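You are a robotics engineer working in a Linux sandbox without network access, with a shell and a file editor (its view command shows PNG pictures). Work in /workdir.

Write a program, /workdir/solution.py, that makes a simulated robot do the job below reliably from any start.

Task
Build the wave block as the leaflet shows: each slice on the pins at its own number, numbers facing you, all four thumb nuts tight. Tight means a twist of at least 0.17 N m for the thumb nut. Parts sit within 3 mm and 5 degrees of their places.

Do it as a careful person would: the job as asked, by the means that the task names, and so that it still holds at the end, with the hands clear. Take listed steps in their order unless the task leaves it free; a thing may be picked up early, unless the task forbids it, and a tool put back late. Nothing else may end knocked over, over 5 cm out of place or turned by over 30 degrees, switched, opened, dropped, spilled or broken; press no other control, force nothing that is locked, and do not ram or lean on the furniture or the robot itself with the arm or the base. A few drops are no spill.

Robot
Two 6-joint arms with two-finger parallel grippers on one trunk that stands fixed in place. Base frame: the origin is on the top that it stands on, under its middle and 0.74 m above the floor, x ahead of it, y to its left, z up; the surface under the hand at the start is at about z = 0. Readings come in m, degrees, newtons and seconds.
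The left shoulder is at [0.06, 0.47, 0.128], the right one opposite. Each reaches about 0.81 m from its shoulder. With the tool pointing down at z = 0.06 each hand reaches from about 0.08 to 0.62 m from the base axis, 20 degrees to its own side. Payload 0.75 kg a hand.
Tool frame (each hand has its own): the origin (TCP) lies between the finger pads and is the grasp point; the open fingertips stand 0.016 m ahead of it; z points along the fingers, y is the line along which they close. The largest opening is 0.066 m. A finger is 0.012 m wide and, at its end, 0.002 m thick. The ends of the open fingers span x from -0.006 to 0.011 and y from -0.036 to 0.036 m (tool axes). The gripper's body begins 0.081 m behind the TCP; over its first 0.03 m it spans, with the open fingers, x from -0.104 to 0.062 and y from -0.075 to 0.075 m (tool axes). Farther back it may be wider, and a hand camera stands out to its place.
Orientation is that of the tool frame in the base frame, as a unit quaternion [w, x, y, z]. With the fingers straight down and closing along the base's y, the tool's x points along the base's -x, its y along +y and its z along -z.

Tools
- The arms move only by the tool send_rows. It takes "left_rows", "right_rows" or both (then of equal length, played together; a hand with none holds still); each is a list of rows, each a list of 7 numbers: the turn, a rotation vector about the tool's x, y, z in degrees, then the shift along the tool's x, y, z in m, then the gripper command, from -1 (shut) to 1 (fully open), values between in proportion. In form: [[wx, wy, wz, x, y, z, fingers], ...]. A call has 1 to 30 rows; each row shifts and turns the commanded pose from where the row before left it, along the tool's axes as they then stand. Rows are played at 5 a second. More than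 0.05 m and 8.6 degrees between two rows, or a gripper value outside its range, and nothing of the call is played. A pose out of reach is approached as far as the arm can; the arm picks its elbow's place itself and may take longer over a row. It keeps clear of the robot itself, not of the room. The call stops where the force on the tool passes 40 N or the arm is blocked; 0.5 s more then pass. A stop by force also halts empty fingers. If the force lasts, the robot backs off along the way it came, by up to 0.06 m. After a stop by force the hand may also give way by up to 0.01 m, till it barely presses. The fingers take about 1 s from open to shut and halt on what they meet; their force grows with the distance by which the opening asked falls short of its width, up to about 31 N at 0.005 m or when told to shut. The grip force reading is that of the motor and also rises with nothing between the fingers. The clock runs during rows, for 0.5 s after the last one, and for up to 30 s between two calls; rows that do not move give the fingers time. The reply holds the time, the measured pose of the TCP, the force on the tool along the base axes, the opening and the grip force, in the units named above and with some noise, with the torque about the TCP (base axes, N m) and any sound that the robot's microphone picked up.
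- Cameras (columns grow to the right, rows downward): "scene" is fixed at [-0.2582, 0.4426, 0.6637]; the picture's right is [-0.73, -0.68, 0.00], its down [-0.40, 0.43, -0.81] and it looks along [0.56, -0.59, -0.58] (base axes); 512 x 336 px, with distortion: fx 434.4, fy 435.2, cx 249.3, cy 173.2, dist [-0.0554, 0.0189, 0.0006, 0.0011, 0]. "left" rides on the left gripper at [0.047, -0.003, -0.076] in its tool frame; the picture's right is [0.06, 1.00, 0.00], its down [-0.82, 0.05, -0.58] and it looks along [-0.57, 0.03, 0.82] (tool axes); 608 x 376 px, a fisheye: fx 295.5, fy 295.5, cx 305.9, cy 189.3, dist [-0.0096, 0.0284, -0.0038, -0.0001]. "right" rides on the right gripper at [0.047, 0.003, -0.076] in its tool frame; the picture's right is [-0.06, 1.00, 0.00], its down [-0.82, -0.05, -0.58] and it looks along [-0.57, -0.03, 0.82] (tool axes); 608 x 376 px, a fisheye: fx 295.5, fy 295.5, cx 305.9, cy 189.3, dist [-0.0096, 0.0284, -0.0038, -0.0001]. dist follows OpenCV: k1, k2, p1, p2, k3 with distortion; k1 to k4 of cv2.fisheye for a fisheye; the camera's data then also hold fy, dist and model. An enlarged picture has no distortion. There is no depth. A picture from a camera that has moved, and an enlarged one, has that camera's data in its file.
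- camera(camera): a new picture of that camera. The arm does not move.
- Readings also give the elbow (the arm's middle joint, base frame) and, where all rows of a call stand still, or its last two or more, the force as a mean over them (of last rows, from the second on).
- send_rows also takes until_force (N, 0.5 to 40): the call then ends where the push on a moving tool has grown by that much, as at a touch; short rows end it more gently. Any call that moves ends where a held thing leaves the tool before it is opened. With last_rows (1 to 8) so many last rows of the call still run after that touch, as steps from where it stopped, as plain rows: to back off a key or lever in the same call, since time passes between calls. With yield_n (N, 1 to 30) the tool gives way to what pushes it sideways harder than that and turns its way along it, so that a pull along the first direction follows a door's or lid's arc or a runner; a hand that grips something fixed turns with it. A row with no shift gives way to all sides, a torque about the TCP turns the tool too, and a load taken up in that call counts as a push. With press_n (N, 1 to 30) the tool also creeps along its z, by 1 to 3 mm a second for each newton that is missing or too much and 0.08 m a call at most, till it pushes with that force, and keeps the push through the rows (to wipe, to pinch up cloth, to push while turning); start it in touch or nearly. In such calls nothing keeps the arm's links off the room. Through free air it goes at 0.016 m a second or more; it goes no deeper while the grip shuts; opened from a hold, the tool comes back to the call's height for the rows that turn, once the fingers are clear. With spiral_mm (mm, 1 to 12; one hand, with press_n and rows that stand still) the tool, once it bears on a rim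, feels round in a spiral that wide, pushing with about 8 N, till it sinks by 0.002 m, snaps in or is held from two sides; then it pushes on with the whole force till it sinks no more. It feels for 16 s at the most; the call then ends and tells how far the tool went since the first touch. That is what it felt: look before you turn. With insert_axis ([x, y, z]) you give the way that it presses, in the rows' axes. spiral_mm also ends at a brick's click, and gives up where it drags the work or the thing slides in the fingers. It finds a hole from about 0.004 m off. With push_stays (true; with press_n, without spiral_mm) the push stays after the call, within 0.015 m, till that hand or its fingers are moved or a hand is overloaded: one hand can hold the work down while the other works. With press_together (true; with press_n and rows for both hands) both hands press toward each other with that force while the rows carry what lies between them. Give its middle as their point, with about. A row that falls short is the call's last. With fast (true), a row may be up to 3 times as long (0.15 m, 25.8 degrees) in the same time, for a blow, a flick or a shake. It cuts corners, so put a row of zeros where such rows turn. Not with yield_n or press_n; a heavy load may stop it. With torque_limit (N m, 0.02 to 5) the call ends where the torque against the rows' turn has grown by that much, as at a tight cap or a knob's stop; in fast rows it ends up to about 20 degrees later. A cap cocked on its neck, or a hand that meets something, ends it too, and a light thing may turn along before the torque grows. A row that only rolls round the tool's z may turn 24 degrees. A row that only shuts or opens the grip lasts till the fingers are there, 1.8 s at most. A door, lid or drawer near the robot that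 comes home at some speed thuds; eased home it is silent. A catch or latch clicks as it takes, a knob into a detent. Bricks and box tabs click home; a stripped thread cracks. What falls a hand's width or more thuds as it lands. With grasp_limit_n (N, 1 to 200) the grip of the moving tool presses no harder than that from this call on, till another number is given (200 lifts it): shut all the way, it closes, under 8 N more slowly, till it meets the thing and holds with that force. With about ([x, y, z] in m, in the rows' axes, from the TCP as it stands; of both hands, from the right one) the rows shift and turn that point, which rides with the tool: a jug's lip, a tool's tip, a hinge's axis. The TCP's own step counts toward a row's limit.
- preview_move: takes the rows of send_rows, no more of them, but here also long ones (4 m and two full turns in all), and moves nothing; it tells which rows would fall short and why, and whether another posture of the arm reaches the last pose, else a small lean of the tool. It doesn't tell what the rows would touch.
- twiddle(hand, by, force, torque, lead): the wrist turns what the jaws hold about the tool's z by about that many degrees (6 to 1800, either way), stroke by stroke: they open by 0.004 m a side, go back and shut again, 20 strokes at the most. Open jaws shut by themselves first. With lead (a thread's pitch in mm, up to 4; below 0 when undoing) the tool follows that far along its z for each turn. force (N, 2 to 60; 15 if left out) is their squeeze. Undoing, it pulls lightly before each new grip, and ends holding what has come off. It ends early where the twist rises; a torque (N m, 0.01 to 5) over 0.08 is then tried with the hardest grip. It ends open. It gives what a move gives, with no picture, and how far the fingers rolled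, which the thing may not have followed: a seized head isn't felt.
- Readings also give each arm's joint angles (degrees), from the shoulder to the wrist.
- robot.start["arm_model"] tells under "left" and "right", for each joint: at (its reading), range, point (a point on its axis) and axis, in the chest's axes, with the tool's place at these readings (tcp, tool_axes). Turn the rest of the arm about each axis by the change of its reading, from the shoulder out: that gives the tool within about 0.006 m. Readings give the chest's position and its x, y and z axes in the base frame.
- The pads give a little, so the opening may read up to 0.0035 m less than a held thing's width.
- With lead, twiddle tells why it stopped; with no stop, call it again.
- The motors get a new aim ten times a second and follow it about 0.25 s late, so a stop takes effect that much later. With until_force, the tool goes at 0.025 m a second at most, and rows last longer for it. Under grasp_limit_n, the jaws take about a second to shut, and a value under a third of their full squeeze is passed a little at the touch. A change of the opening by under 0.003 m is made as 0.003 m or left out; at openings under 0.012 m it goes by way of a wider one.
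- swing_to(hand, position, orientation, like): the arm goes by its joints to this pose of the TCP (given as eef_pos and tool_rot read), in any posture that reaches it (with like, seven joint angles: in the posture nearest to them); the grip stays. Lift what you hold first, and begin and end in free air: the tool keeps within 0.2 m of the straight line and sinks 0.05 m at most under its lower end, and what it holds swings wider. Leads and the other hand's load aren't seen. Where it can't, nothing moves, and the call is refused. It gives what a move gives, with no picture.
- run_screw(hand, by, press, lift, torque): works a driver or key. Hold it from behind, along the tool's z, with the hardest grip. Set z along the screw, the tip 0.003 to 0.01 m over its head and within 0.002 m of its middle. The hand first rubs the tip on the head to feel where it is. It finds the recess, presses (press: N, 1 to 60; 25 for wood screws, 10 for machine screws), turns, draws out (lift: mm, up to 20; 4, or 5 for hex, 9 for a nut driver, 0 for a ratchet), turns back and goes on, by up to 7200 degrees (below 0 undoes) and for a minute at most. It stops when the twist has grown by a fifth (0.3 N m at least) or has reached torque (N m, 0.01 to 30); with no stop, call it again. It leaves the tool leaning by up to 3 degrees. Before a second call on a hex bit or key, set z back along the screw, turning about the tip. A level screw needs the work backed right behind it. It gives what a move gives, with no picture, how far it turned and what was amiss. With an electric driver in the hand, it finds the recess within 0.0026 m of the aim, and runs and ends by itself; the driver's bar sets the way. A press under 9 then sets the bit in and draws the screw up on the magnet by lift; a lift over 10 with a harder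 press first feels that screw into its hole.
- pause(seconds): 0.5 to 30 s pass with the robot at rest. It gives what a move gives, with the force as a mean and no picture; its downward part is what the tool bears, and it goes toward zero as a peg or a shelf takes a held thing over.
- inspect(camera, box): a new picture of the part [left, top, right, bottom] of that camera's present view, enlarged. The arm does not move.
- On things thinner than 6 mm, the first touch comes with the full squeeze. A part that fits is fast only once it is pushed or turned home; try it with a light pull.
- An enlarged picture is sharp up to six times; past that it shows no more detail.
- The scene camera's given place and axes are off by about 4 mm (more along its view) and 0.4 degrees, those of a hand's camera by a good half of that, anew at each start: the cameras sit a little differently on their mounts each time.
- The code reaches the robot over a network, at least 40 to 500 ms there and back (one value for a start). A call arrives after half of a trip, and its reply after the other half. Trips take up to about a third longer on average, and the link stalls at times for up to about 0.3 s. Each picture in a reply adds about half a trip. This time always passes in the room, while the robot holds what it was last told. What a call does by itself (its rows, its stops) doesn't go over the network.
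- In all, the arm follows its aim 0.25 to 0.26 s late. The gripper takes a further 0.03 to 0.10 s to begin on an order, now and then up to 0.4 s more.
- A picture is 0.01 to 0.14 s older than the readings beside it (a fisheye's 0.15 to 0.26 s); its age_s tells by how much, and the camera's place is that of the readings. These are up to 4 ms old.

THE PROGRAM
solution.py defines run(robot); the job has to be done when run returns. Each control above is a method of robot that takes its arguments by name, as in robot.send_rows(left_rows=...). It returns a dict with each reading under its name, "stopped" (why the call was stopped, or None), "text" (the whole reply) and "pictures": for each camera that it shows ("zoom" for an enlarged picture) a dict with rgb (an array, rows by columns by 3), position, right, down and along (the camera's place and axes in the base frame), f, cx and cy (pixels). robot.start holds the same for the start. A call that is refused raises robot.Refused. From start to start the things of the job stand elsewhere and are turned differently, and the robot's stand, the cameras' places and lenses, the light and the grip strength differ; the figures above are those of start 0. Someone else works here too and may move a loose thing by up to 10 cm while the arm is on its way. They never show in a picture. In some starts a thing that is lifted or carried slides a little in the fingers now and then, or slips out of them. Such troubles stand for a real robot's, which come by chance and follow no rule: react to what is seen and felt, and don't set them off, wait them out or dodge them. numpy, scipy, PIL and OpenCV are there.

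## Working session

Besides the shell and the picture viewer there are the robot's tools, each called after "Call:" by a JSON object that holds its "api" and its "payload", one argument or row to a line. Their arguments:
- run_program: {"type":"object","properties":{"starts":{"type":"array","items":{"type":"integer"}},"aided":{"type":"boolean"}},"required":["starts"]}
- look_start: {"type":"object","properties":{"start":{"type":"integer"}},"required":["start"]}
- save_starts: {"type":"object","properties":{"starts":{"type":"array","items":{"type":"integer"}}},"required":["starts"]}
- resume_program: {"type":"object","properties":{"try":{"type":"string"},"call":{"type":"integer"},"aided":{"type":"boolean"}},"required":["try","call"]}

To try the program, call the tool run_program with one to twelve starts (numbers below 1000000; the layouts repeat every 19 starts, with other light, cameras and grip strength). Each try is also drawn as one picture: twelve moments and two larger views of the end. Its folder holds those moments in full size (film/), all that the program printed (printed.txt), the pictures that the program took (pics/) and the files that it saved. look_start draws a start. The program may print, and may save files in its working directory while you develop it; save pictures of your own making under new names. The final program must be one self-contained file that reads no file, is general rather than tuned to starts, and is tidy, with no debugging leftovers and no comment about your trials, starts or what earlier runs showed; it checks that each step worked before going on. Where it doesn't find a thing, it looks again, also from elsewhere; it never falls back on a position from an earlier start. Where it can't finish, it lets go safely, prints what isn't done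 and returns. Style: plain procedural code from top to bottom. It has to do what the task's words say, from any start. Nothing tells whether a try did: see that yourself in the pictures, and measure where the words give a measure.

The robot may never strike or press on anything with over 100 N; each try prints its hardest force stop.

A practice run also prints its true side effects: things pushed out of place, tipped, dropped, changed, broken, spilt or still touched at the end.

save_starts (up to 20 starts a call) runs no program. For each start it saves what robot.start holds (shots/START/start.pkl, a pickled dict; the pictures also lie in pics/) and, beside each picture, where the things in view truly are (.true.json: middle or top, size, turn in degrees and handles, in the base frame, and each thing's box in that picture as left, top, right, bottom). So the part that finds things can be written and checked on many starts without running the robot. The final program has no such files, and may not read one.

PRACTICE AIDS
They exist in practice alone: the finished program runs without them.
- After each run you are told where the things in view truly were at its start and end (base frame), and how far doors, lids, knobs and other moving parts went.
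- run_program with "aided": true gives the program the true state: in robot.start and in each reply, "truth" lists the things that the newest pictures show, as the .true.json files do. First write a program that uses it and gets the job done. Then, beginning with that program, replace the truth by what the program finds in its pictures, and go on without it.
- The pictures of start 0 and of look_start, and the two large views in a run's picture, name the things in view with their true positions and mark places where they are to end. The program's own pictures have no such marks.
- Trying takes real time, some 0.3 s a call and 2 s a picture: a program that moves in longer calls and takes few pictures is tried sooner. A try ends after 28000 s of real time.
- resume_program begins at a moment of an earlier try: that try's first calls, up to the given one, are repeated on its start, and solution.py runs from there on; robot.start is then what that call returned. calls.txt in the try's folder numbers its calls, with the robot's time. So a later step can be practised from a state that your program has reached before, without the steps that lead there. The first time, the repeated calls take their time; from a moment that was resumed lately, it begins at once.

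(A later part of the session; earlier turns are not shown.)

```bash
cd /workdir && ls && wc -l src/*.py && diff -r src_old7 src | head -300
```

```text
an1.py
an2.py
an3.py
base0.py
build.py
cal1.pkl
cal1.py
cal2.py
cal3.pkl
cal3.py
cal4.py
cal5.py
dev.py
dev0.py
devlog.py
digits.pkl
e1.py
e2.py
e3.py
e4.py
e5.py
ed1.py
ed2.py
ed3.py
ed4.py
ev.sh
geo1.py
geo2.pkl
geo2.py
geo3.py
geo4.py
geo5.py
geo6.py
geo7.py
mc
mc.py
mc2.py
mc_bar.txt
mc_nut.txt
mc_old
mc_slice.txt
mc_spacer.txt
mont.py
o1.txt
o2.txt
pics
probeB.pkl
resume_from.txt
runs
shots
solution.py
src
src_old1
src_old2
src_old3
src_old4
src_old5
src_old6
src_old7
st1.py
start0
sub.py
t1.py
t10.py
t11.py
t12.py
t13.py
t14.py
t15.py
t16.py
t17.py
t18.py
t19.py
t2.py
t20.py
t21.py
t22.py
t23.py
t24.py
t25.py
t26.py
t27.py
t28.py
t29.py
t3.py
t30.py
t31.py
t32.py
t33.py
t34.py
t35.py
t36.py
t37.py
t38.py
t39.py
t4.py
t40.py
t41.py
t42.py
t43.py
t44.py
t45.py
t46.py
t47.py
t48.py
t49.py
t5.py
t50.py
t51.py
t52.py
t53.py
t54.py
t55.py
t56.py
t57.py
t58.py
t59.py
t6.py
t60.py
t61.pkl
t61.py
t62.py
t7.py
t8.py
t9.py
unused.py
v
x1.py
x10.py
x11.py
x12.py
x13.py
x2.py
x3.py
x4.py
x5.py
x6.py
x7.py
x8.py
x9.py
     8 src/00_head.py
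   112 src/05_constants.py
   115 src/10_geometry.py
   220 src/20_shapes.py
   101 src/30_fit.py
   200 src/40_arm.py
   245 src/45_room.py
   142 src/50_camera.py
   300 src/60_find.py
   342 src/70_plan.py
   297 src/75_handle.py
   133 src/80_nuts.py
   105 src/85_recover.py
   163 src/89_job.py
  2483 total
diff -r src_old7/05_constants.py src/05_constants.py
23,28c23,28
< # The ways in which a part may lie, each a quarter turn from the one before: the axis of its own that points up,
< # and the point at which the pads take it for that turn, with its width there (m).
< UPRIGHT = ((0, 0, 1), None, None)
< LIES = {"slice": [UPRIGHT, ((1, 0, 0), (0.002, 0, 0.036), 2 * SLICE_HALF_BODY)],
<         "spacer": [UPRIGHT, ((0, 1, 0), (0, 0.022, 0.0105), 2 * SPACER_HALF_WIDTH),
<                    ((1, 0, 0), (0.001, 0.022, FOOT_HEIGHT / 2), FOOT_HEIGHT)],
---
> # The ways in which a part may lie: the direction of its own that points up, the way that it is tipped into from there,
> # and the point at which the pads take it for that, with its width there (m).
> UPRIGHT = ((0, 0, 1), 0, None, None)
> LIES = {"slice": [UPRIGHT, ((1, 0, 0), 0, (0.002, 0, 0.036), 2 * SLICE_HALF_BODY)],
>         "spacer": [UPRIGHT, ((0, 1, 0), 0, (0, 0.022, 0.0105), 2 * SPACER_HALF_WIDTH),
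>                    ((1, 0, 0), 1, (0.001, 0.022, FOOT_HEIGHT / 2), FOOT_HEIGHT)],
30c30,31
<         "nut": [UPRIGHT, ((1, 0, 0), (0, 0, 0.0105), 2 * NUT_RADIUS), ((0, 0, -1), (0, 0, 0.0055), 2 * NUT_RADIUS)]}
---
>         "nut": [UPRIGHT, ((1, 0, 0), 0, (0, 0, 0.0105), 2 * NUT_RADIUS),
>                 ((0, 0, -1), 1, (0, 0, 0.0055), 2 * NUT_RADIUS), ((0.8, 0, 0.6), 0, (0, 0, 0.0105), 2 * NUT_RADIUS)]}
diff -r src_old7/20_shapes.py src/20_shapes.py
141,143c141,143
<     """The pose at which a shape lies on the table, around the origin, with this axis of its own pointing up."""
<     ahead = np.roll(up, -1)
<     rotation = np.array([np.cross(ahead, up), ahead, up], float)
---
>     """The pose at which a shape lies on the table, around the origin, with this direction of its own pointing up."""
>     across = unit(np.cross(np.roll(up, -1), up))
>     rotation = np.array([across, np.cross(up, across), up], float)
diff -r src_old7/60_find.py src/60_find.py
154c154
<     """A thing at a pose; lie counts the quarter turns that it needs to be upright."""
---
>     """A thing at a pose; lie tells in which of its kind's ways it lies, 0 for upright."""
163a164,167
> def next_lie(part):
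>     return LIES[part["kind"]][part["lie"]][1]
> 
> 
199c203
<                [(0, 0), (2, 0)] + [(1, yaw) for yaw in range(0, 360, 20)])]
---
>                [(0, 0), (2, 0)] + [(lie, yaw) for lie in (1, 3) for yaw in range(0, 360, 20)])]
diff -r src_old7/70_plan.py src/70_plan.py
28,31c28,36
<     """Grasps on a fallen part; those that lean far enough the right way can give it its next quarter turn."""
<     (next_up, _, _), (up, point, width) = LIES[part["kind"]][part["lie"] - 1:part["lie"] + 1]
<     axes, grasps = np.array([next_up, np.cross(up, next_up), up], float).T, []
<     for yaw in range(0, 360, 30 if up[2] else 180):
---
>     """Grasps on a fallen part; those that lean far enough the right way can tip it into its next lie."""
>     up, _, point, width = LIES[part["kind"]][part["lie"]]
>     next_up = LIES[part["kind"]][next_lie(part)][0]
>     hinge, angle = unit(np.cross(up, next_up)), math.degrees(math.acos(np.dot(up, next_up)))
>     sides = [(yaw, point, width) for yaw in range(0, 360, 30 if up[2] == -1 else 180)]
>     if part["kind"] == "nut" and not up[2]:
>         sides += [(yaw, (0.002, 0, NUT_HEIGHT / 2), NUT_HEIGHT) for yaw in (90, 270)]
>     axes, grasps = np.array([np.cross(hinge, up), hinge, up]).T, []
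>     for yaw, point, width in sides:
33c38
<             tips = lean * {0: 1, 180: -1}.get(yaw, 0) > 30
---
>             tips = yaw % 180 == 0 and abs(angle - (-lean if yaw else lean)) < 60
212c217
<         goals = [spot for _, spot in free_spots(job, part, part["lie"] - 1, bodies)[:48]]
---
>         goals = [spot for _, spot in free_spots(job, part, next_lie(part), bodies)[:48]]
diff -r src_old7/75_handle.py src/75_handle.py
165c165
<     part, goals = job["arms"][hands[0]]["held"], dict.fromkeys(hands, spot)
---
>     part, goals = job["arms"][hands[0]]["held"], {}
169a170,171
>         tips = carry(spot @ inverse(job["arms"][hand]["hold"]), hand_skin(job, job["arms"][hand]["gap"]))[:, 2].min()
>         goals[hand] = raised(spot, max(0.0, 0.004 - tips))
diff -r src_old7/89_job.py src/89_job.py
85c85
<         part["lie"] -= 1
---
>         part["lie"] = next_lie(part)
```

```bash
cd /workdir && cat src/00_head.py src/05_constants.py src/10_geometry.py src/20_shapes.py
```

```text
import math

import cv2
import numpy as np
from scipy.optimize import least_squares, linear_sum_assignment
from scipy.spatial import ConvexHull
from scipy.spatial.transform import Rotation

# The kit (m).
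WAVE = np.array([64.3, 72.8, 77.0, 75.8, 70.5, 63.2, 56.9, 54.8, 58.1, 66.0, 76.1, 85.3, 90.6]) / 1000
SLICE_HALF_THICKNESS, SLICE_HALF_FOOT, SLICE_HALF_BODY = 0.009, 0.039, 0.022
FOOT_HEIGHT = 0.0147
SLICE_HOLE_RADIUS, STUD_HOLE_RADIUS = 0.0034, 0.0036
SPACER_HALF_WIDTH, SPACER_HALF_LENGTH = 0.0109, 0.0409
BAR_HALF_WIDTH, BAR_HALF_LENGTH = 0.007, 0.163
NUT_HEIGHT, NUT_RADIUS, NUT_FACE_RADIUS, NUT_HOLE_RADIUS = 0.016, 0.012, 0.011, 0.0033
NUT_COLLAR, NUT_COLLAR_RADIUS = 0.006, 0.0075
PLATE_HEIGHT, PLATE_HALF_LENGTH, PLATE_FRONT, PLATE_BACK = 0.0138, 0.1836, -0.0619, 0.0487
STRIP_HALF_LENGTH, STRIP_FRONT, STRIP_BACK = 0.120, -0.059, -0.043
PIN_PITCH, ROW_HALF_SPACING, STUD_X = 0.019, 0.0305, 0.150
PIN_HEIGHT, STUD_HEIGHT = 0.0119, 0.038
PIN_PROFILE = [(0.00295, 0.0), (0.00295, 0.0102), (0.00175, PIN_HEIGHT)]
STUD_PROFILE = [(0.003, 0.0), (0.003, 0.037), (0.002, STUD_HEIGHT)]
LEAFLET_HALF_WIDTH, LEAFLET_TOP, LEAFLET_DEPTH = 0.211, (0.125, 0.272), 0.16
KIT = {"slice": 12, "spacer": 2, "bar": 2, "nut": 4}

# How high over its seat each kind of part meets its pins or studs (m).
ENTRY = {"slice": PIN_HEIGHT, "spacer": STUD_HEIGHT, "bar": STUD_HEIGHT - FOOT_HEIGHT,
         "nut": STUD_HEIGHT - 2 * FOOT_HEIGHT}

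# The ways in which a part may lie: the direction of its own that points up, the way that it is tipped into from there,
# and the point at which the pads take it for that, with its width there (m).
UPRIGHT = ((0, 0, 1), 0, None, None)
LIES = {"slice": [UPRIGHT, ((1, 0, 0), 0, (0.002, 0, 0.036), 2 * SLICE_HALF_BODY)],
        "spacer": [UPRIGHT, ((0, 1, 0), 0, (0, 0.022, 0.0105), 2 * SPACER_HALF_WIDTH),
                   ((1, 0, 0), 1, (0.001, 0.022, FOOT_HEIGHT / 2), FOOT_HEIGHT)],
        "bar": [UPRIGHT],
        "nut": [UPRIGHT, ((1, 0, 0), 0, (0, 0, 0.0105), 2 * NUT_RADIUS),
                ((0, 0, -1), 1, (0, 0, 0.0055), 2 * NUT_RADIUS), ((0.8, 0, 0.6), 0, (0, 0, 0.0105), 2 * NUT_RADIUS)]}

# The printed figures as strokes (mm), and how warm the white, grey and blue slices look beside the table.
FIGURES = {
    "0": [[(0, 5.5), (2.3, 4), (3.1, 0), (2.3, -4), (0, -5.5), (-2.3, -4), (-3.1, 0), (-2.3, 4), (0, 5.5)]],
    "1": [[(-3, 3.3), (0.3, 5.4), (0.3, -5.4)], [(-3.1, -5.4), (3.4, -5.4)]],
    "2": [[(-3, 3), (-2, 5), (0, 5.5), (2.2, 4.8), (3, 3), (2, 0.6), (-1.5, -2.4), (-3.2, -5.4), (3.5, -5.4)]],
    "3": [[(-3, 3.4), (-1.8, 5.1), (0, 5.5), (2.3, 4.7), (2.8, 2.8), (1.6, 0.7), (-0.7, 0.1), (1.6, -0.3),
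           (3.2, -2.6), (2.3, -4.8), (0, -5.5), (-2.2, -4.8), (-3.3, -3)]],
    "4": [[(2, -5.6), (2, 5.4), (1, 5.4), (-3.8, -2.6), (4, -2.6)]],
    "5": [[(3, 5.4), (-2.5, 5.4), (-2.9, 0), (0, 1.2), (2.4, 0.3), (3.3, -2), (2.3, -4.7), (0, -5.5),
           (-2.2, -4.8), (-3.2, -3.2)]],
    "6": [[(2.8, 4), (1.5, 5.3), (0, 5.5), (-2.2, 4), (-3.1, 0), (-2.3, -4.2), (0, -5.5), (2.3, -4.6), (3.2, -2),
           (2.3, 0.4), (0.2, 1.2), (-2.8, -0.5)]],
    "7": [[(-3.4, 5.4), (3.2, 5.4), (0.2, 0), (-1, -5.6)]],
    "8": [[(0, 0.3), (-2.3, 1.3), (-2.8, 3.2), (-1.8, 5.1), (1.8, 5.1), (2.8, 3.2), (2.3, 1.3), (0, 0.3), (-2.6, -0.8),
           (-3.2, -2.8), (-2, -5.1), (2, -5.1), (3.2, -2.8), (2.6, -0.8), (0, 0.3)]],
    "9": [[(-2.8, -4), (-1.5, -5.3), (0, -5.5), (2.2, -4), (3.1, 0), (2.3, 4.2), (0, 5.5), (-2.3, 4.6), (-3.2, 2),
           (-2.3, -0.4), (-0.2, -1.2), (2.8, 0.5)]],
}
SLICE_WARMTH = {1: 0.33, 2: 0.09, 0: -0.28}

# The hand (m, tool frame; a finger's y counts outward from its pad).
HANDS = ("left", "right")
FULL_GAP = 0.066
FINGER_EDGES = np.array([[8.35, 0.47, 18.46], [-1.6, 0.09, 17.5], [16.2, 18.0, -21.2], [-20.5, 5.3, -34.2]]) / 1000
FINGER_SECTIONS = np.array([[-2.5, 9, 0, 2.5, 18], [-10, 13, 1.8, 11, -2], [-17, 18, 3.7, 18.5, -21],
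                            [-27, 31, 6.5, 26, -46], [-27, 31, 7.5, 26, -56], [-22, 24, 8, 26, -68]]) / 1000
HAND_BOXES = np.array([[-22, 24, -75, 75, -94, -68], [20, 62, -16, 16, -98, -72],
                       [-104, -25, -26, 26, -138, -90], [-32, 32, -32, 32, -230, -90]]) / 1000
PAD = np.array([0.003, 0.0, 0.012])
CAMERA_PLACE = np.array([0.047, 0.0, -0.076])

# The arm (m and degrees), with the joints of both arms counted the same way round.
UPPER_ARM, FOREARM, WRIST_TO_TCP, STRAIGHT_ELBOW = np.array([0.05955, 0.0, 0.3]), 0.3, 0.2, 12.0
JOINT_LOW = np.array([-120.0, -95.0, 16.0, -95.0, 14.0, -170.0])
JOINT_HIGH = np.array([120.0, 66.0, 166.0, 95.0, 122.0, 170.0])
JOINT_FRICTION = np.array([0.16, 0.4, 0.4, 0.16, 0.17, 0.16])
FRICTION_PER_LEVER, SAG_PER_LEVER = np.array([0, 1.9, 0, 0, 0, 0]), np.array([0, 3.9, 1.0, 0, 0, 0])
TRUNK_PROFILE = [(0.062, 0.0), (0.062, 0.8)]
BASE_PROFILES = [(0.095, 0.0), (0.117, 0.045), (0.117, 0.092)], [(0.074, 0.0), (0.074, 0.18)]
ROW_SHIFT, ROW_TURN, ROWS_PER_CALL = 0.048, 8.4, 30
DOWN = np.diag([-1.0, 1.0, -1.0])

# An upward or downward force reading of this size (N) is more than the joints' friction.
BEYOND_FRICTION = 10.5

# The top on which the work lies (m).
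WORK_AREA, MAP_CELL, CLUTTER_CELL = (0.02, 0.74, -0.62, 0.46), 0.002, 0.004
HOME, TRAVEL_ROOM, TRAVEL_HEIGHT = np.array([0.26, 0.0, 0.27]), 0.016, 0.105

# How far a hand may draw back along its fingers before it rises (m).
BACKS = (0.0, 0.03, 0.06)

# Points of the table that each hand looks at first (m), with the camera's yaw and lean (degrees).
SURVEY = {
    "right": [(0.27, -0.17, 0, 10), (0.23, -0.1, 20, 0), (0.3, -0.04, 90, 0), (0.28, -0.16, 90, 15),
              (0.3, -0.28, 100, 10), (0.17, -0.25, 75, 10), (0.4, -0.15, 0, 5), (0.52, -0.13, 10, -20),
              (0.55, -0.42, 0, -15), (0.44, -0.45, 0, 5), (0.33, -0.44, 0, 10), (0.25, -0.47, 0, 22),
              (0.35, -0.53, -90, 5), (0.35, -0.41, -90, 10), (0.33, -0.27, -80, 25)],
    "left": [(0.28, -0.09, -35, -12), (0.22, 0.02, -5, 5), (0.28, -0.13, -90, -20), (0.29, 0.0, -90, 0),
             (0.15, 0.08, -60, 10), (0.33, 0.1, -100, 10), (0.38, 0.22, -90, 10), (0.3, 0.16, 0, 12),
             (0.42, 0.12, 0, 5), (0.54, 0.15, 0, -18), (0.38, 0.34, -20, 10), (0.36, 0.1, 60, 25)],
}

# How far each finger stands off a part before it is taken and after it is seated (m), and what a regrasp costs.
PICK_SLACK, TIGHT_SLACK, SEAT_SLACK, REGRASP_COST = 0.007, 0.004, 0.003, 3.0

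# The share of a thing's edges that a picture has to show for it to count as seen, and under which it is gone.
SEEN, GONE = 0.42, 0.25

# Turning a nut: the TCP's height over the bar and the fingers' opening (m), and the strokes to choose from (degrees).
NUT_TOOL_HEIGHT, NUT_GAP, STROKES = 0.023, 0.031, (135, 90, 45)

# For the last, hard twist the nut's axis lies this far along the tool's x, in the middle of the pads (m).
NUT_ON_PADS = 0.0025

# A nut that comes to a stop before it has been turned this far (degrees) hasn't run down its thread.
LEAST_TURN = 1080

# Twists as they are read, with the wrist's friction (N m): a nut that has come down, is tight, and needs no more.
SNUG, TIGHT, FIRM = 0.14, 0.21, 0.30
# ---------------------------------------------------------------- poses and lenses

def frame(position=(0, 0, 0), rotation=None):
    pose = np.eye(4)
    pose[:3, 3] = position
    if rotation is not None:
        pose[:3, :3] = rotation
    return pose


def turn(axis, degrees):
    c, s = math.cos(math.radians(degrees)), math.sin(math.radians(degrees))
    if axis == "x":
        return np.array([[1, 0, 0], [0, c, -s], [0, s, c]])
    if axis == "y":
        return np.array([[c, 0, s], [0, 1, 0], [-s, 0, c]])
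    return np.array([[c, -s, 0], [s, c, 0], [0, 0, 1]])


def upright(x, y, z, yaw):
    return frame((x, y, z), turn("z", yaw))


def raised(pose, height):
    return frame((0, 0, height)) @ pose


def inverse(pose):
    back = pose[:3, :3].T
    return frame(-back @ pose[:3, 3], back)


def carry(pose, points):
    return np.asarray(points) @ pose[:3, :3].T + pose[:3, 3]


def rotation_of(vector):
    return cv2.Rodrigues(np.asarray(vector, float))[0]


def vector_of(rotation):
    return Rotation.from_matrix(rotation).as_rotvec()


def pose_of(step):
    """The pose given by a shift (m) and a rotation vector (radians)."""
    return frame(step[:3], rotation_of(step[3:]))


def step_of(pose):
    return np.concatenate([pose[:3, 3], vector_of(pose[:3, :3])])


def spread(shift_mm, turn_degrees):
    """Six standard deviations in m and radians; each argument is one number or three."""
    return np.concatenate([np.ones(3) * shift_mm / 1000, np.radians(np.ones(3) * turn_degrees)])


def yaw_of(pose):
    return math.degrees(math.atan2(pose[1, 0], pose[0, 0]))


def levelled(pose):
    return upright(*pose[:2, 3], 0, yaw_of(pose))


def lying_like(pose, model):
    """The pose with the height and the tilt of another one."""
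    return frame((*pose[:2, 3], model[2, 3]), turn("z", yaw_of(pose @ inverse(model))) @ model[:3, :3])


def level_spread(pose, shift_mm, turn_degrees):
    """The doubt about a thing that lies at this pose: it may be shifted and turned, but hardly raised or tilted."""
    up = np.abs(pose[2, :3])
    return spread(shift_mm + (0.9 - shift_mm) * up, 0.2 + (turn_degrees - 0.2) * up)


def apart(first, second):
    """Distance (m) and angle (degrees) between two poses."""
    step = step_of(inverse(first) @ second)
    return np.linalg.norm(step[:3]), math.degrees(np.linalg.norm(step[3:]))


def unit(vectors):
    vectors = np.asarray(vectors, float)
    return vectors / (np.linalg.norm(vectors, axis=-1, keepdims=True) + 1e-12)


def lens_pixels(lens, points):
    """Pixels of points that are given in the camera's own frame."""
    x, y, z = points[..., 0], points[..., 1], points[..., 2]
    if lens.get("model") == "fisheye":
        radius = np.hypot(x, y) + 1e-12
        angle = np.arctan2(radius, z)
        k, square = lens["dist"], np.minimum(angle * angle, 2.5)
        scale = angle * (1 + square * (k[0] + square * (k[1] + square * (k[2] + square * k[3])))) / radius
    else:
        scale = 1 / np.maximum(z, 1e-4)
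    return np.stack([lens["f"] * x * scale + lens["cx"],
                     lens.get("fy", lens["f"]) * y * scale + lens["cy"]], -1)


def pixels_of(view, points):
    return lens_pixels(view["lens"], (points - view["pose"][:3, 3]) @ view["pose"][:3, :3])


def sample(image, pixels, nearest=False):
    """The image's values at an array of pixels of any shape; 0 outside."""
    flat = np.clip(pixels.reshape(-1, 2), -50, 5000).astype(np.float32)
    count = len(flat)
    flat = np.pad(flat, ((0, -count % 256 if count else 256), (0, 0))).reshape(-1, 256, 2)
    values = cv2.remap(image, flat, None, cv2.INTER_NEAREST if nearest else cv2.INTER_LINEAR)
    return values.reshape((-1,) + image.shape[2:])[:count].reshape(pixels.shape[:-1] + image.shape[2:])


# ---------------------------------------------------------------- shapes of the parts

def empty_shape():
    return {"points": np.zeros((0, 3)), "tangents": np.zeros((0, 3)), "solids": [], "rounds": []}


def add_line(shape, start, end, gap=0.003):
    start, end = np.array(start, float), np.array(end, float)
    length = np.linalg.norm(end - start)
    count = int(np.clip(round(length / gap), 3, 36))
    share = (0.0012 + (length - 0.0024) * (np.arange(count) + 0.5) / count) / length
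    shape["points"] = np.vstack([shape["points"], start + share[:, None] * (end - start)])
    shape["tangents"] = np.vstack([shape["tangents"], np.tile((end - start) / length, (count, 1))])


def add_loop(shape, corners):
    for index, corner in enumerate(corners):
        add_line(shape, corner, corners[index - 1])


def circle(x, y, z, radius, count):
    angles = np.arange(count) * 2 * np.pi / count
    return np.stack([x + radius * np.cos(angles), y + radius * np.sin(angles), np.full(count, z)], 1)


def add_ring(shape, x, y, z, radius, count=14):
    shape["points"] = np.vstack([shape["points"], circle(x, y, z, radius, count)])
    shape["tangents"] = np.vstack([shape["tangents"], np.cross([0, 0, 1], circle(0, 0, 0, 1, count))])


def solid_of(corners):
    """A convex body as its corners and its faces' planes."""
    corners = np.array(corners, float)
    return {"corners": corners, "planes": np.unique(np.round(ConvexHull(corners).equations, 7), axis=0)}


def rectangle(x0, x1, y0, y1, z):
    return [(x0, y0, z), (x1, y0, z), (x1, y1, z), (x0, y1, z)]


def box(x0, x1, y0, y1, z0, z1):
    return solid_of(rectangle(x0, x1, y0, y1, z0) + rectangle(x0, x1, y0, y1, z1))


def add_block(shape, half_x, half_y, height):
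    low, high = (rectangle(-half_x, half_x, -half_y, half_y, z) for z in (0, height))
    add_loop(shape, low)
    add_loop(shape, high)
    for below, above in zip(low, high):
        add_line(shape, below, above)
    shape["solids"].append(solid_of(low + high))


def add_round(shape, x, y, profile):
    """A turned body on an upright axis; profile lists (radius, height) from the bottom up."""
    shape["rounds"].append((x, y, np.array(profile)))
    shape["solids"].append(solid_of(np.vstack([circle(x, y, z, r, 10) for r, z in profile])))


def slice_shape(number):
    """Origin under the middle; x points to the next higher number, the numbered end is at -y."""
    shape = empty_shape()
    x, foot, body = SLICE_HALF_THICKNESS, SLICE_HALF_FOOT, SLICE_HALF_BODY
    tops = {-1: WAVE[number - 1], 1: WAVE[number]}
    add_loop(shape, rectangle(-x, x, -foot, foot, 0))
    for end in (-1, 1):
        add_loop(shape, rectangle(-x, x, end * body, end * foot, FOOT_HEIGHT))
        add_ring(shape, 0, end * ROW_HALF_SPACING, FOOT_HEIGHT, SLICE_HOLE_RADIUS)
        for side in (-1, 1):
            add_line(shape, (side * x, end * foot, 0), (side * x, end * foot, FOOT_HEIGHT))
            add_line(shape, (side * x, end * body, FOOT_HEIGHT), (side * x, end * body, tops[side]))
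    top = [(side * x, end * body, tops[side]) for side, end in ((-1, -1), (1, -1), (1, 1), (-1, 1))]
    add_loop(shape, top)
    shape["solids"] = [box(-x, x, -foot, foot, 0, FOOT_HEIGHT), solid_of(rectangle(-x, x, -body, body, 0) + top)]
    return shape


def drilled_shape(half_x, half_y, hole_y):
    """A spacer or a bar: origin under the middle, the two holes along y."""
    shape = empty_shape()
    add_block(shape, half_x, half_y, FOOT_HEIGHT)
    for end in (-1, 1):
        add_ring(shape, 0, end * hole_y, FOOT_HEIGHT, STUD_HOLE_RADIUS)
    return shape


def pin_x(number):
    return (number - 6.5) * PIN_PITCH


def plate_shape():
    """Origin on the table under the pins' middle, with the axes of a slice that sits on it."""
    shape = empty_shape()
    outline = rectangle(-PLATE_HALF_LENGTH, PLATE_HALF_LENGTH, PLATE_FRONT, PLATE_BACK, PLATE_HEIGHT)
    add_loop(shape, outline)
    add_loop(shape, rectangle(-STRIP_HALF_LENGTH, STRIP_HALF_LENGTH, STRIP_FRONT, STRIP_BACK, PLATE_HEIGHT))
    shape["solids"].append(box(-PLATE_HALF_LENGTH, PLATE_HALF_LENGTH, PLATE_FRONT, PLATE_BACK, 0, PLATE_HEIGHT))
    for y in (-ROW_HALF_SPACING, ROW_HALF_SPACING):
        for number in range(1, 13):
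            add_round(shape, pin_x(number), y, [(r, PLATE_HEIGHT + z) for r, z in PIN_PROFILE])
        for x in (-STUD_X, STUD_X):
            add_round(shape, x, y, [(r, PLATE_HEIGHT + z) for r, z in STUD_PROFILE])
    return shape


def nut_shape():
    shape = empty_shape()
    add_ring(shape, 0, 0, NUT_HEIGHT, NUT_HOLE_RADIUS, 20)
    add_ring(shape, 0, 0, NUT_HEIGHT, NUT_FACE_RADIUS, 32)
    add_ring(shape, 0, 0, 0, NUT_HOLE_RADIUS, 20)
    add_ring(shape, 0, 0, 0, NUT_COLLAR_RADIUS, 24)
    add_round(shape, 0, 0, [(NUT_RADIUS, NUT_COLLAR), (NUT_RADIUS, NUT_HEIGHT - 0.001)])
    collar = np.vstack([circle(0, 0, z, NUT_COLLAR_RADIUS, 12) for z in (0, NUT_HEIGHT - 0.001)])
    shape["solids"].append(solid_of(collar))
    return shape


def leaflet_shape():
    """Origin under the middle of the leaning sheet's lower edge, with y pointing away from the reader."""
    shape = empty_shape()
    half = LEAFLET_HALF_WIDTH
    sheet = [(-half, 0, 0), (half, 0, 0), (half, *LEAFLET_TOP), (-half, *LEAFLET_TOP)]
    add_loop(shape, sheet)
    shape["solids"].append(solid_of(sheet + [(-half, LEAFLET_DEPTH, 0), (half, LEAFLET_DEPTH, 0)]))
    return shape


def kit_shapes():
    shapes = {number: slice_shape(number) for number in range(1, 13)}
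    low = shapes[1]["points"][:, 2] < WAVE.min() - 0.003
    shapes["slice"] = dict(shapes[7], points=shapes[1]["points"][low], tangents=shapes[1]["tangents"][low])
    shapes["spacer"] = drilled_shape(SPACER_HALF_WIDTH, SPACER_HALF_LENGTH, ROW_HALF_SPACING)
    shapes["bar"] = drilled_shape(BAR_HALF_WIDTH, BAR_HALF_LENGTH, STUD_X)
    shapes["nut"] = nut_shape()
    for shape in shapes.values():
        shape["skin"] = skin_of(shape["solids"], 0.008)
    return {**shapes, "plate": plate_shape(), "leaflet": leaflet_shape()}


def rest_of(shape, up):
    """The pose at which a shape lies on the table, around the origin, with this direction of its own pointing up."""
    across = unit(np.cross(np.roll(up, -1), up))
    rotation = np.array([across, np.cross(up, across), up], float)
    corners = np.vstack([solid["corners"] for solid in shape["solids"]]) @ rotation.T
    return frame(-corners.min(0) - np.ptp(corners, axis=0) * [0.5, 0.5, 0], rotation)


def finger_solids(gap):
    solids = []
    for side in (-1, 1):
        rings = [rectangle(x0, x1, side * (gap / 2 + y0), side * (gap / 2 + y1), z)
                 for x0, x1, y0, y1, z in FINGER_SECTIONS]
        solids += [solid_of(sum(rings[:3], [])), solid_of(sum(rings[2:], []))]
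    return solids


def finger_shape(gap):
    """The fingers' edges that stand out in the hand's own camera."""
    shape = empty_shape()
    for side in (-1, 1):
        near_tip, far_tip, near_root, far_root = (FINGER_EDGES + [0, gap / 2, 0]) * [1, side, 1]
        add_line(shape, near_tip, far_tip, 0.001)
        add_line(shape, near_tip, near_root, 0.002)
        add_line(shape, far_tip, far_root, 0.003)
    return shape


def shape_about(shape, origin):
    """The same shape with its origin at this point."""
    return {"points": shape["points"] - origin, "tangents": shape["tangents"],
            "solids": [solid_of(solid["corners"] - origin) for solid in shape["solids"]],
            "rounds": [(x - origin[0], y - origin[1], profile - [0, origin[2]]) for x, y, profile in shape["rounds"]]}


def outline_points(shape, eye):
    """Points and tangents of a shape's edges and of its round bodies' rims as seen from eye."""
    points, tangents = [shape["points"]], [shape["tangents"]]
    for x, y, profile in shape["rounds"]:
        sight = unit(np.array([x, y, profile[:, 1].mean()]) - eye)
        across = unit(np.cross(sight, [1e-4, 0, 1]))
        count = 10 if profile[:, 0].max() < 0.005 else 24
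        flat = circle(0, 0, 0, 1, count * 2)[1::2]
        outward = flat[:, :1] * across + flat[:, 1:2] * np.cross(sight, across)
        level = np.linalg.norm(outward[:, :2], axis=1)
        rim = profile[np.argmax(level[:, None] * profile[:, 0] + outward[:, 2:] * profile[:, 1], axis=1)]
        points.append(np.column_stack([(x, y) + unit(outward[:, :2]) * rim[:, :1], rim[:, 1]]))
        tangents.append(np.cross(sight, outward))
        if abs(sight[2]) < 0.99:
            (radius, low), (_, high) = profile[:2]
            heights = np.linspace(low, high, max(4, int((high - low) / 0.003) + 2))[1:-1]
            for side in (-1, 1):
                points.append(np.array([x, y, 0]) + side * radius * across + heights[:, None] * [0, 0, 1])
                tangents.append(np.tile([0.0, 0.0, 1.0], (len(heights), 1)))
    return np.vstack(points), np.vstack(tangents)


def hidden(points, eye, bodies, swell=0.0):
    """Which points are covered by the bodies, a list of (solids, pose), grown by swell."""
    covered = np.zeros(len(points), bool)
    for solids, pose in bodies:
        back = inverse(pose)
        start, origin = carry(back, points), carry(back, eye)
        way = origin - start
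        length = np.einsum("ij,ij->i", way, way)
        for solid in solids:
            middle = solid["corners"].mean(0)
            reach = np.linalg.norm(solid["corners"] - middle, axis=1).max() + 2 * max(swell, 0)
            share = np.clip(np.einsum("ij,ij->i", middle - start, way) / length, 0, 1)
            near = np.nonzero(np.linalg.norm(start + share[:, None] * way - middle, axis=1) < reach)[0]
            if len(near) == 0:
                continue
            height = start[near] @ solid["planes"][:, :3].T + solid["planes"][:, 3] - swell
            rate = way[near] @ solid["planes"][:, :3].T
            crossing = -height / np.where(np.abs(rate) < 1e-12, 1e-12, rate)
            enter = np.where(rate <= -1e-12, crossing, 0).max(1)
            leave = np.where(rate > -1e-12, crossing, 1).min(1)
            covered[near] |= np.maximum(enter, 0) < np.minimum(leave, 1)
    return covered
```

```bash
cd /workdir && cat src/30_fit.py src/40_arm.py
```

```text
# ---------------------------------------------------------------- fitting shapes to pictures

def make_view(picture, pose):
    lens = {key: picture[key] for key in ("f", "fy", "cx", "cy", "dist", "model") if key in picture}
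    image = cv2.GaussianBlur(np.asarray(picture["rgb"], np.float32), (0, 0), 0.7)
    rows, columns = np.indices(image.shape[:2])
    clear = np.zeros(image.shape[:2], np.uint8)
    clear[3:-3, 3:-3] = 1
    if lens.get("model") == "fisheye":
        clear[np.hypot(columns - lens["cx"], rows - lens["cy"]) > 1.08 * lens["f"]] = 0
    return {"lens": lens, "image": image, "clear": clear, "pose": pose}


def visible_edges(view, shape, pose, blockers):
    """The shape's edge points that the view can see: own-frame points, pixels and pixel normals."""
    eye = view["pose"][:3, 3]
    points, tangents = outline_points(shape, carry(inverse(pose), eye))
    placed = carry(pose, points)
    pixels = pixels_of(view, placed)
    keep = sample(view["clear"], pixels, True) > 0
    keep[keep] = ~hidden(placed[keep], eye, [(shape["solids"], pose)], -0.00015)
    keep[keep] = ~hidden(placed[keep], eye, blockers, -0.00015)
    points, pixels = points[keep], pixels[keep]
    along = pixels_of(view, carry(pose, points + tangents[keep] * 1e-4)) - pixels
    span = np.linalg.norm(along, axis=1) * np.linalg.norm(placed[keep] - eye, axis=1) / view["lens"]["f"]
    keep = span > 0.15e-4
    return points[keep], pixels[keep], unit(along[keep]) @ np.array([[0.0, 1.0], [-1.0, 0.0]])


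def edge_profiles(view, pixels, normals, reach):
    """Offsets along the normals and the contrast of an edge at each of them."""
    offsets = np.arange(-math.ceil(reach * 2) - 2, math.ceil(reach * 2) + 3) * 0.5
    line = pixels[:, None] + offsets[:, None] * normals[:, None]
    aside = (normals @ np.array([[0.0, 1.0], [-1.0, 0.0]]))[:, None]
    colours = sum(sample(view["image"], line + shift * aside) for shift in (-0.8, 0.8)) / 2
    change = np.linalg.norm(colours[:, 2:] - colours[:, :-2], axis=2)
    return offsets[1:-1], change, colours[:, 1:-1].mean(2)


def find_edges(view, pixels, normals, reach):
    """For each pixel, the offset to the likeliest edge within reach, and how clear it is (0 to 1)."""
    offsets, change, brightness = edge_profiles(view, pixels, normals, reach)
    inner = change[:, 1:-1]
    peak = (inner >= change[:, :-2]) & (inner > change[:, 2:])
    clarity = np.clip((inner - 1.5) / (0.07 * brightness[:, 1:-1] + 2.5), 0, None)
    clarity = peak * clarity / (1 + clarity)
    best = np.argmax(clarity ** 2 * np.exp(-(offsets[1:-1] / reach) ** 2), axis=1)
    index = np.arange(len(pixels))
    before, top, after = change[index, best], change[index, best + 1], change[index, best + 2]
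    fine = np.clip((after - before) / (2 * (2 * top - before - after) + 1e-9), -0.5, 0.5)
    return offsets[best + 1] + 0.5 * fine, clarity[index, best]


def edge_slopes(view, points, normals, pose):
    """How the edge points move along their normals for a small step of the pose in its own frame."""
    placed = carry(pose, points)
    pixels = pixels_of(view, placed)
    slopes = np.stack([np.sum((pixels_of(view, placed + 1e-5 * pose[:3, axis]) - pixels) * normals, 1)
                       for axis in range(3)], 1) / 1e-5
    return np.hstack([slopes, np.cross(points, slopes)])


def fit_pose(views, shape, guess, sigma, blockers=(), reaches=(6, 4, 2.5, 1.5, 1.5), start=None):
    """Fit a shape's edges to the views, with sigma as the doubt about the guess in its own frame.

    Returns the pose, the share of edge points that met an edge, their count and the fit's weight.
    """
    pose = guess if start is None else start
    weight, support, count = np.zeros((6, 6)), 0.0, 0
    for reach in reaches:
        slopes, offsets, clarity = [], [], []
        for view in views:
            points, pixels, normals = visible_edges(view, shape, pose, blockers)
            scale = view["lens"]["f"] / 300
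            offset, clear = find_edges(view, pixels, normals, reach * scale ** 0.8)
            slopes.append(edge_slopes(view, points, normals, pose) / scale ** 0.5)
            offsets.append(offset / scale ** 0.5)
            clarity.append(clear)
        slopes, offsets, clarity = np.vstack(slopes), np.concatenate(offsets), np.concatenate(clarity)
        count = len(offsets)
        if count < 8:
            return {"pose": pose, "support": 0.0, "count": count, "weight": np.zeros((6, 6))}
        drift, step = step_of(inverse(guess) @ pose), np.zeros(6)
        for width in np.array([0.8, 0.5, 0.35, 0.3]) * reach:
            trust = clarity ** 2 / (1 + ((offsets - slopes @ step) / width) ** 2) ** 2 / (0.35 * reach) ** 2
            weight = slopes.T @ (slopes * trust[:, None])
            step = np.linalg.solve(weight + np.diag(sigma ** -2.0), slopes.T @ (trust * offsets) - drift / sigma ** 2)
        pose = pose @ pose_of(step)
        support = float(np.mean(np.minimum(clarity * 2, 1) * np.exp(-((offsets - slopes @ step) / 0.9) ** 2)))
    return {"pose": pose, "support": support, "count": count, "weight": weight}


def fit_nearby(view, shape, guess, sigma, blockers, reaches):
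    """Fit a shape to one view; if that goes badly, also from guesses a little aside, as an arm can be that far off."""
    best = fit_pose([view], shape, guess, sigma, blockers, reaches)
    for angle in range(0, 360, 60):
        if best["support"] < 0.52:
            fit = fit_pose([view], shape, frame(0.005 * turn("z", angle)[:, 0]) @ guess, sigma, blockers, reaches)
            best = fit if fit["support"] > best["support"] + 0.06 else best
    return best


# ---------------------------------------------------------------- the arms

def pointing(yaw, lean=0.0, side=0.0):
    """Tool axes: straight down with the camera looking along yaw, then leant back and to the side."""
    return turn("z", yaw) @ turn("y", lean) @ turn("x", side) @ DOWN


def arm_points(arm, joints):
    """Elbow, wrist and the tool's pose for these joint angles."""
    rotation = turn("z", joints[0]) @ turn("y", joints[1])
    elbow = arm["shoulder"] + rotation @ UPPER_ARM
    rotation = rotation @ turn("y", joints[2])
    wrist = elbow + rotation[:, 2] * FOREARM
    rotation = rotation @ turn("z", joints[3]) @ turn("y", joints[4]) @ turn("z", joints[5])
    return elbow, wrist, frame(wrist + rotation[:, 2] * WRIST_TO_TCP, rotation)


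def solve_joints(arm, pose):
    """Joint angles with the elbow up that put the tool there, or as near as the arm's length lets it."""
    x, y, z = pose[:3, 3] - pose[:3, 2] * WRIST_TO_TCP - arm["shoulder"]
    upper, crook = math.hypot(UPPER_ARM[0], UPPER_ARM[2]), math.atan2(UPPER_ARM[0], UPPER_ARM[2])
    span = min(max(math.sqrt(x * x + y * y + z * z), 0.02), upper + FOREARM - 1e-6)
    swing = math.degrees(math.atan2(y, x))
    rise = math.acos((upper ** 2 + span ** 2 - FOREARM ** 2) / (2 * upper * span))
    shoulder = math.degrees(math.atan2(math.hypot(x, y), z) - rise - crook)
    elbow = math.degrees(math.acos((span ** 2 - upper ** 2 - FOREARM ** 2) / (2 * upper * FOREARM)) + crook)
    rest = (turn("z", swing) @ turn("y", shoulder + elbow)).T @ pose[:3, :3]
    wrist = math.atan2(rest[1, 2], rest[0, 2]), math.acos(min(1.0, rest[2, 2])), math.atan2(rest[2, 1], -rest[2, 0])
    return np.array([swing, shoulder, elbow, *np.degrees(wrist)])


def tool_at(arm, joints):
    """Where the fingers truly are at these joint readings."""
    return arm_points(arm, joints + arm["offsets"])[2] @ arm["tweak"]


def joints_for(arm, pose, margin=0.0):
    """The joint readings at which the fingers truly are at this pose, or None out of reach."""
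    true = solve_joints(arm, pose @ inverse(arm["tweak"]))
    joints = true - arm["offsets"]
    within = np.all(joints > JOINT_LOW + margin) and np.all(joints < JOINT_HIGH - margin)
    return joints if within and true[2] > STRAIGHT_ELBOW else None


def take_readings(job, reply):
    for hand, arm in job["arms"].items():
        w, x, y, z = reply[hand + "_tool_rot"]
        arm["read"] = frame(reply[hand + "_eef_pos"], Rotation.from_quat([x, y, z, w]).as_matrix())
        arm["joints"] = solve_joints(arm, arm["read"])
        arm["pose"] = tool_at(arm, arm["joints"])
        arm["gap"] = reply[hand + "_finger_gap"]
        arm["force"], arm["torque"] = np.array(reply[hand + "_wrist_force"]), np.array(reply[hand + "_torque"])
        if arm["held"]:
            arm["held"]["pose"] = arm["pose"] @ arm["hold"]


def new_arm(start, hand):
    chest = frame(start["chest position"], np.array(start["chest axes"]).T)
    return {"hand": hand, "shoulder": carry(chest, start["arm_model"][hand]["point"][1]),
            "offsets": np.zeros(6), "tweak": np.eye(4), "mount": np.eye(4), "mount support": 0.0, "bias": np.zeros(6),
            "heading": np.zeros(6), "aim known": True, "grip": 1.0, "held": None, "hold": None, "grasp": None,
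            "sightings": [], "failures": []}


def aim_for(arm, joints):
    """The aim that brings the joints here: it leads them against their weight and the friction they meet."""
    elbow, wrist, tool = arm_points(arm, joints)
    upper, fore, hand = np.diff([arm["shoulder"], elbow, wrist, tool[:3, 3]], axis=0) @ turn("z", joints[0])[:, 0]
    levers = np.array([0, upper + 0.7 * fore + 0.15 * hand, fore + 0.2 * hand, 0, 0, 0])
    lead = arm["heading"] * (JOINT_FRICTION + FRICTION_PER_LEVER * np.abs(levers)) - SAG_PER_LEVER * levers
    return arm_points(arm, joints + lead + arm["bias"])[2]


def rows_between(start, end, grip, count):
    step = step_of(inverse(start) @ end) / count
    return [[*map(float, np.degrees(step[3:])), *map(float, rotation_of(step[3:] * index).T @ step[:3]), float(grip)]
            for index in range(count)]


def aims_along(arm, path):
    aims = []
    for before, joints in zip([arm["joints"]] + path, path):
        arm["heading"] = np.clip((joints - before) / 0.1, -1, 1)
        aims.append(aim_for(arm, joints))
    return aims


def take_reply(job, reply, hands):
    """Keep a move's readings; returns why it stopped, or None."""
    take_readings(job, reply)
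    for hand in hands:
        if reply["stopped"]:
            lose_aim(job["arms"][hand])
        elif hand + " hand out of reach" in reply["text"]:
            note('short', reply['text'][reply['text'].find(hand + " hand out of reach"):][:200].replace('\n',' '))
            job["arms"][hand]["aim known"] = False
    return reply["stopped"]


def play(job, paths, still=0, free=True, **options):
    """Lead each hand that has a path through its joint angles; returns why it stopped, or None."""
    arms = [job["arms"][hand] for hand in paths]
    rows = {arm["hand"]: [] for arm in arms}
    for aims in zip(*(aims_along(arm, paths[arm["hand"]]) for arm in arms)):
        sizes = [apart(arm["aim"], aim) for arm, aim in zip(arms, aims)]
        count = max(int(max(shift / ROW_SHIFT, angle / ROW_TURN)) + 1 for shift, angle in sizes)
        for arm, aim in zip(arms, aims):
            rows[arm["hand"]] += rows_between(arm["aim"], aim, arm["grip"], count)
            arm["aim"] = aim
    for arm in arms:
        rows[arm["hand"]] += [[0.0] * 6 + [float(arm["grip"])]] * still
    for first in range(0, len(rows[arms[0]["hand"]]), ROWS_PER_CALL):
        batch = {hand + "_rows": part[first:first + ROWS_PER_CALL] for hand, part in rows.items()}
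        stop = take_reply(job, job["robot"].send_rows(**batch, **options), paths)
        if stop:
            return stop
    for arm in arms if free else ():
        miss = paths[arm["hand"]][-1] - arm["joints"]
        if arm["aim known"] and np.abs(miss).max() < 3.0:
            arm["bias"] = np.clip(arm["bias"] + 0.5 * np.clip(miss, -1.0, 1.0), -3.0, 3.0)
        else:
            arm.update({"aim": aim_for(arm, arm["joints"]), "aim known": True})
    return None


def lose_aim(arm):
    """After a stop or a call that has led the hand by itself, its aim is only roughly known till its next free move."""
    arm.update({"heading": np.zeros(6), "aim known": False})
    arm["aim"] = aim_for(arm, arm["joints"])


def joint_line(arm, start, end, shift=0.04, angle=7.0):
    """Evenly spaced joint angles after start and up to end, about one row apart."""
    poses = [arm_points(arm, start + (end - start) * share)[2] for share in np.linspace(0, 1, 7)]
    sizes = np.array([apart(first, second) for first, second in zip(poses, poses[1:])])
    count = int(6 * (sizes / [shift, angle]).max()) + 1
    return [start + (end - start) * (index + 1) / count for index in range(count)]


def blend(start, end, share):
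    step = step_of(inverse(start) @ end)
    return start @ pose_of(step * share)


def straight_line(arm, end, count):
    """Joint angles along a straight way of the tool to this pose, or None if the arm can't follow it."""
    path = [joints_for(arm, blend(arm["pose"], end, (index + 1) / count), -3.0) for index in range(count)]
    if any(joints is None for joints in path) or np.abs(np.diff([arm["joints"]] + path, axis=0)).max() > 60:
        return None
    return path


def glide(job, goals, pace=0.012, **options):
    """Move the hands straight to their goals, by about pace (m) a row; returns why they stopped, or None."""
    arms = [job["arms"][hand] for hand in goals]
    sizes = [apart(arm["pose"], goals[arm["hand"]]) for arm in arms]
    count = max(int(max(shift / pace, angle / 5.0)) + 1 for shift, angle in sizes)
    paths = {arm["hand"]: straight_line(arm, goals[arm["hand"]], count) for arm in arms}
    if any(path is None for path in paths.values()):
        return "out of reach"
    return play(job, paths, **options)


def settle(job, goals, shift=0.0006, angle=0.4, tries=4):
    """Nudge the hands till they are at their goals or one bears on something; returns whether they are there."""
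    pairs = [(job["arms"][hand], goal) for hand, goal in goals.items()]
    for attempt in range(tries + 1):
        sizes = [apart(arm["pose"], goal) for arm, goal in pairs]
        note('   settle', attempt, *[(job["arms"][hand]["pose"][:3,3]-goal[:3,3])*1000 for hand, goal in goals.items()], sizes[0][1])
        if all(size[0] < shift and size[1] < angle for size in sizes):
            return True
        bearing = any(arm["force"][2] > BEYOND_FRICTION and arm["pose"][2, 3] > goal[2, 3] for arm, goal in pairs)
        if attempt == tries or bearing or glide(job, goals, still=1):
            return False


def grip_for(gap):
    return float(np.clip(2 * gap / FULL_GAP - 1, -1, 1))


def set_gap(job, hands, gap):
    """Open or shut the fingers where they are; a gap of 0 grips with the whole force."""
    for hand in hands:
        job["arms"][hand]["grip"] = grip_for(gap)
    take_reply(job, job["robot"].send_rows(**{hand + "_rows": [[0.0] * 6 + [grip_for(gap)]] for hand in hands}), hands)


def roll(job, hand, degrees, gap, pace, x=0.0, **options):
    """Set the fingers, then roll the tool by pace degrees a row about its z, or about a line this far along its x.

    Returns why it stopped, or None.
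    """
    arm = job["arms"][hand]
    arm["grip"], count = grip_for(gap), int(abs(degrees) / pace - 1e-6) + 1
    step = upright(x, 0, 0, degrees / count) @ frame((-x, 0, 0))
    arm["aim"] = arm["aim"] @ np.linalg.matrix_power(step, count)
    row = [0.0, 0.0, float(degrees / count), *map(float, step[:3, 3]), arm["grip"]]
    rows = [[0.0] * 6 + [arm["grip"]]] + [row] * count
    return take_reply(job, job["robot"].send_rows(**{hand + "_rows": rows}, **options), [hand])
```

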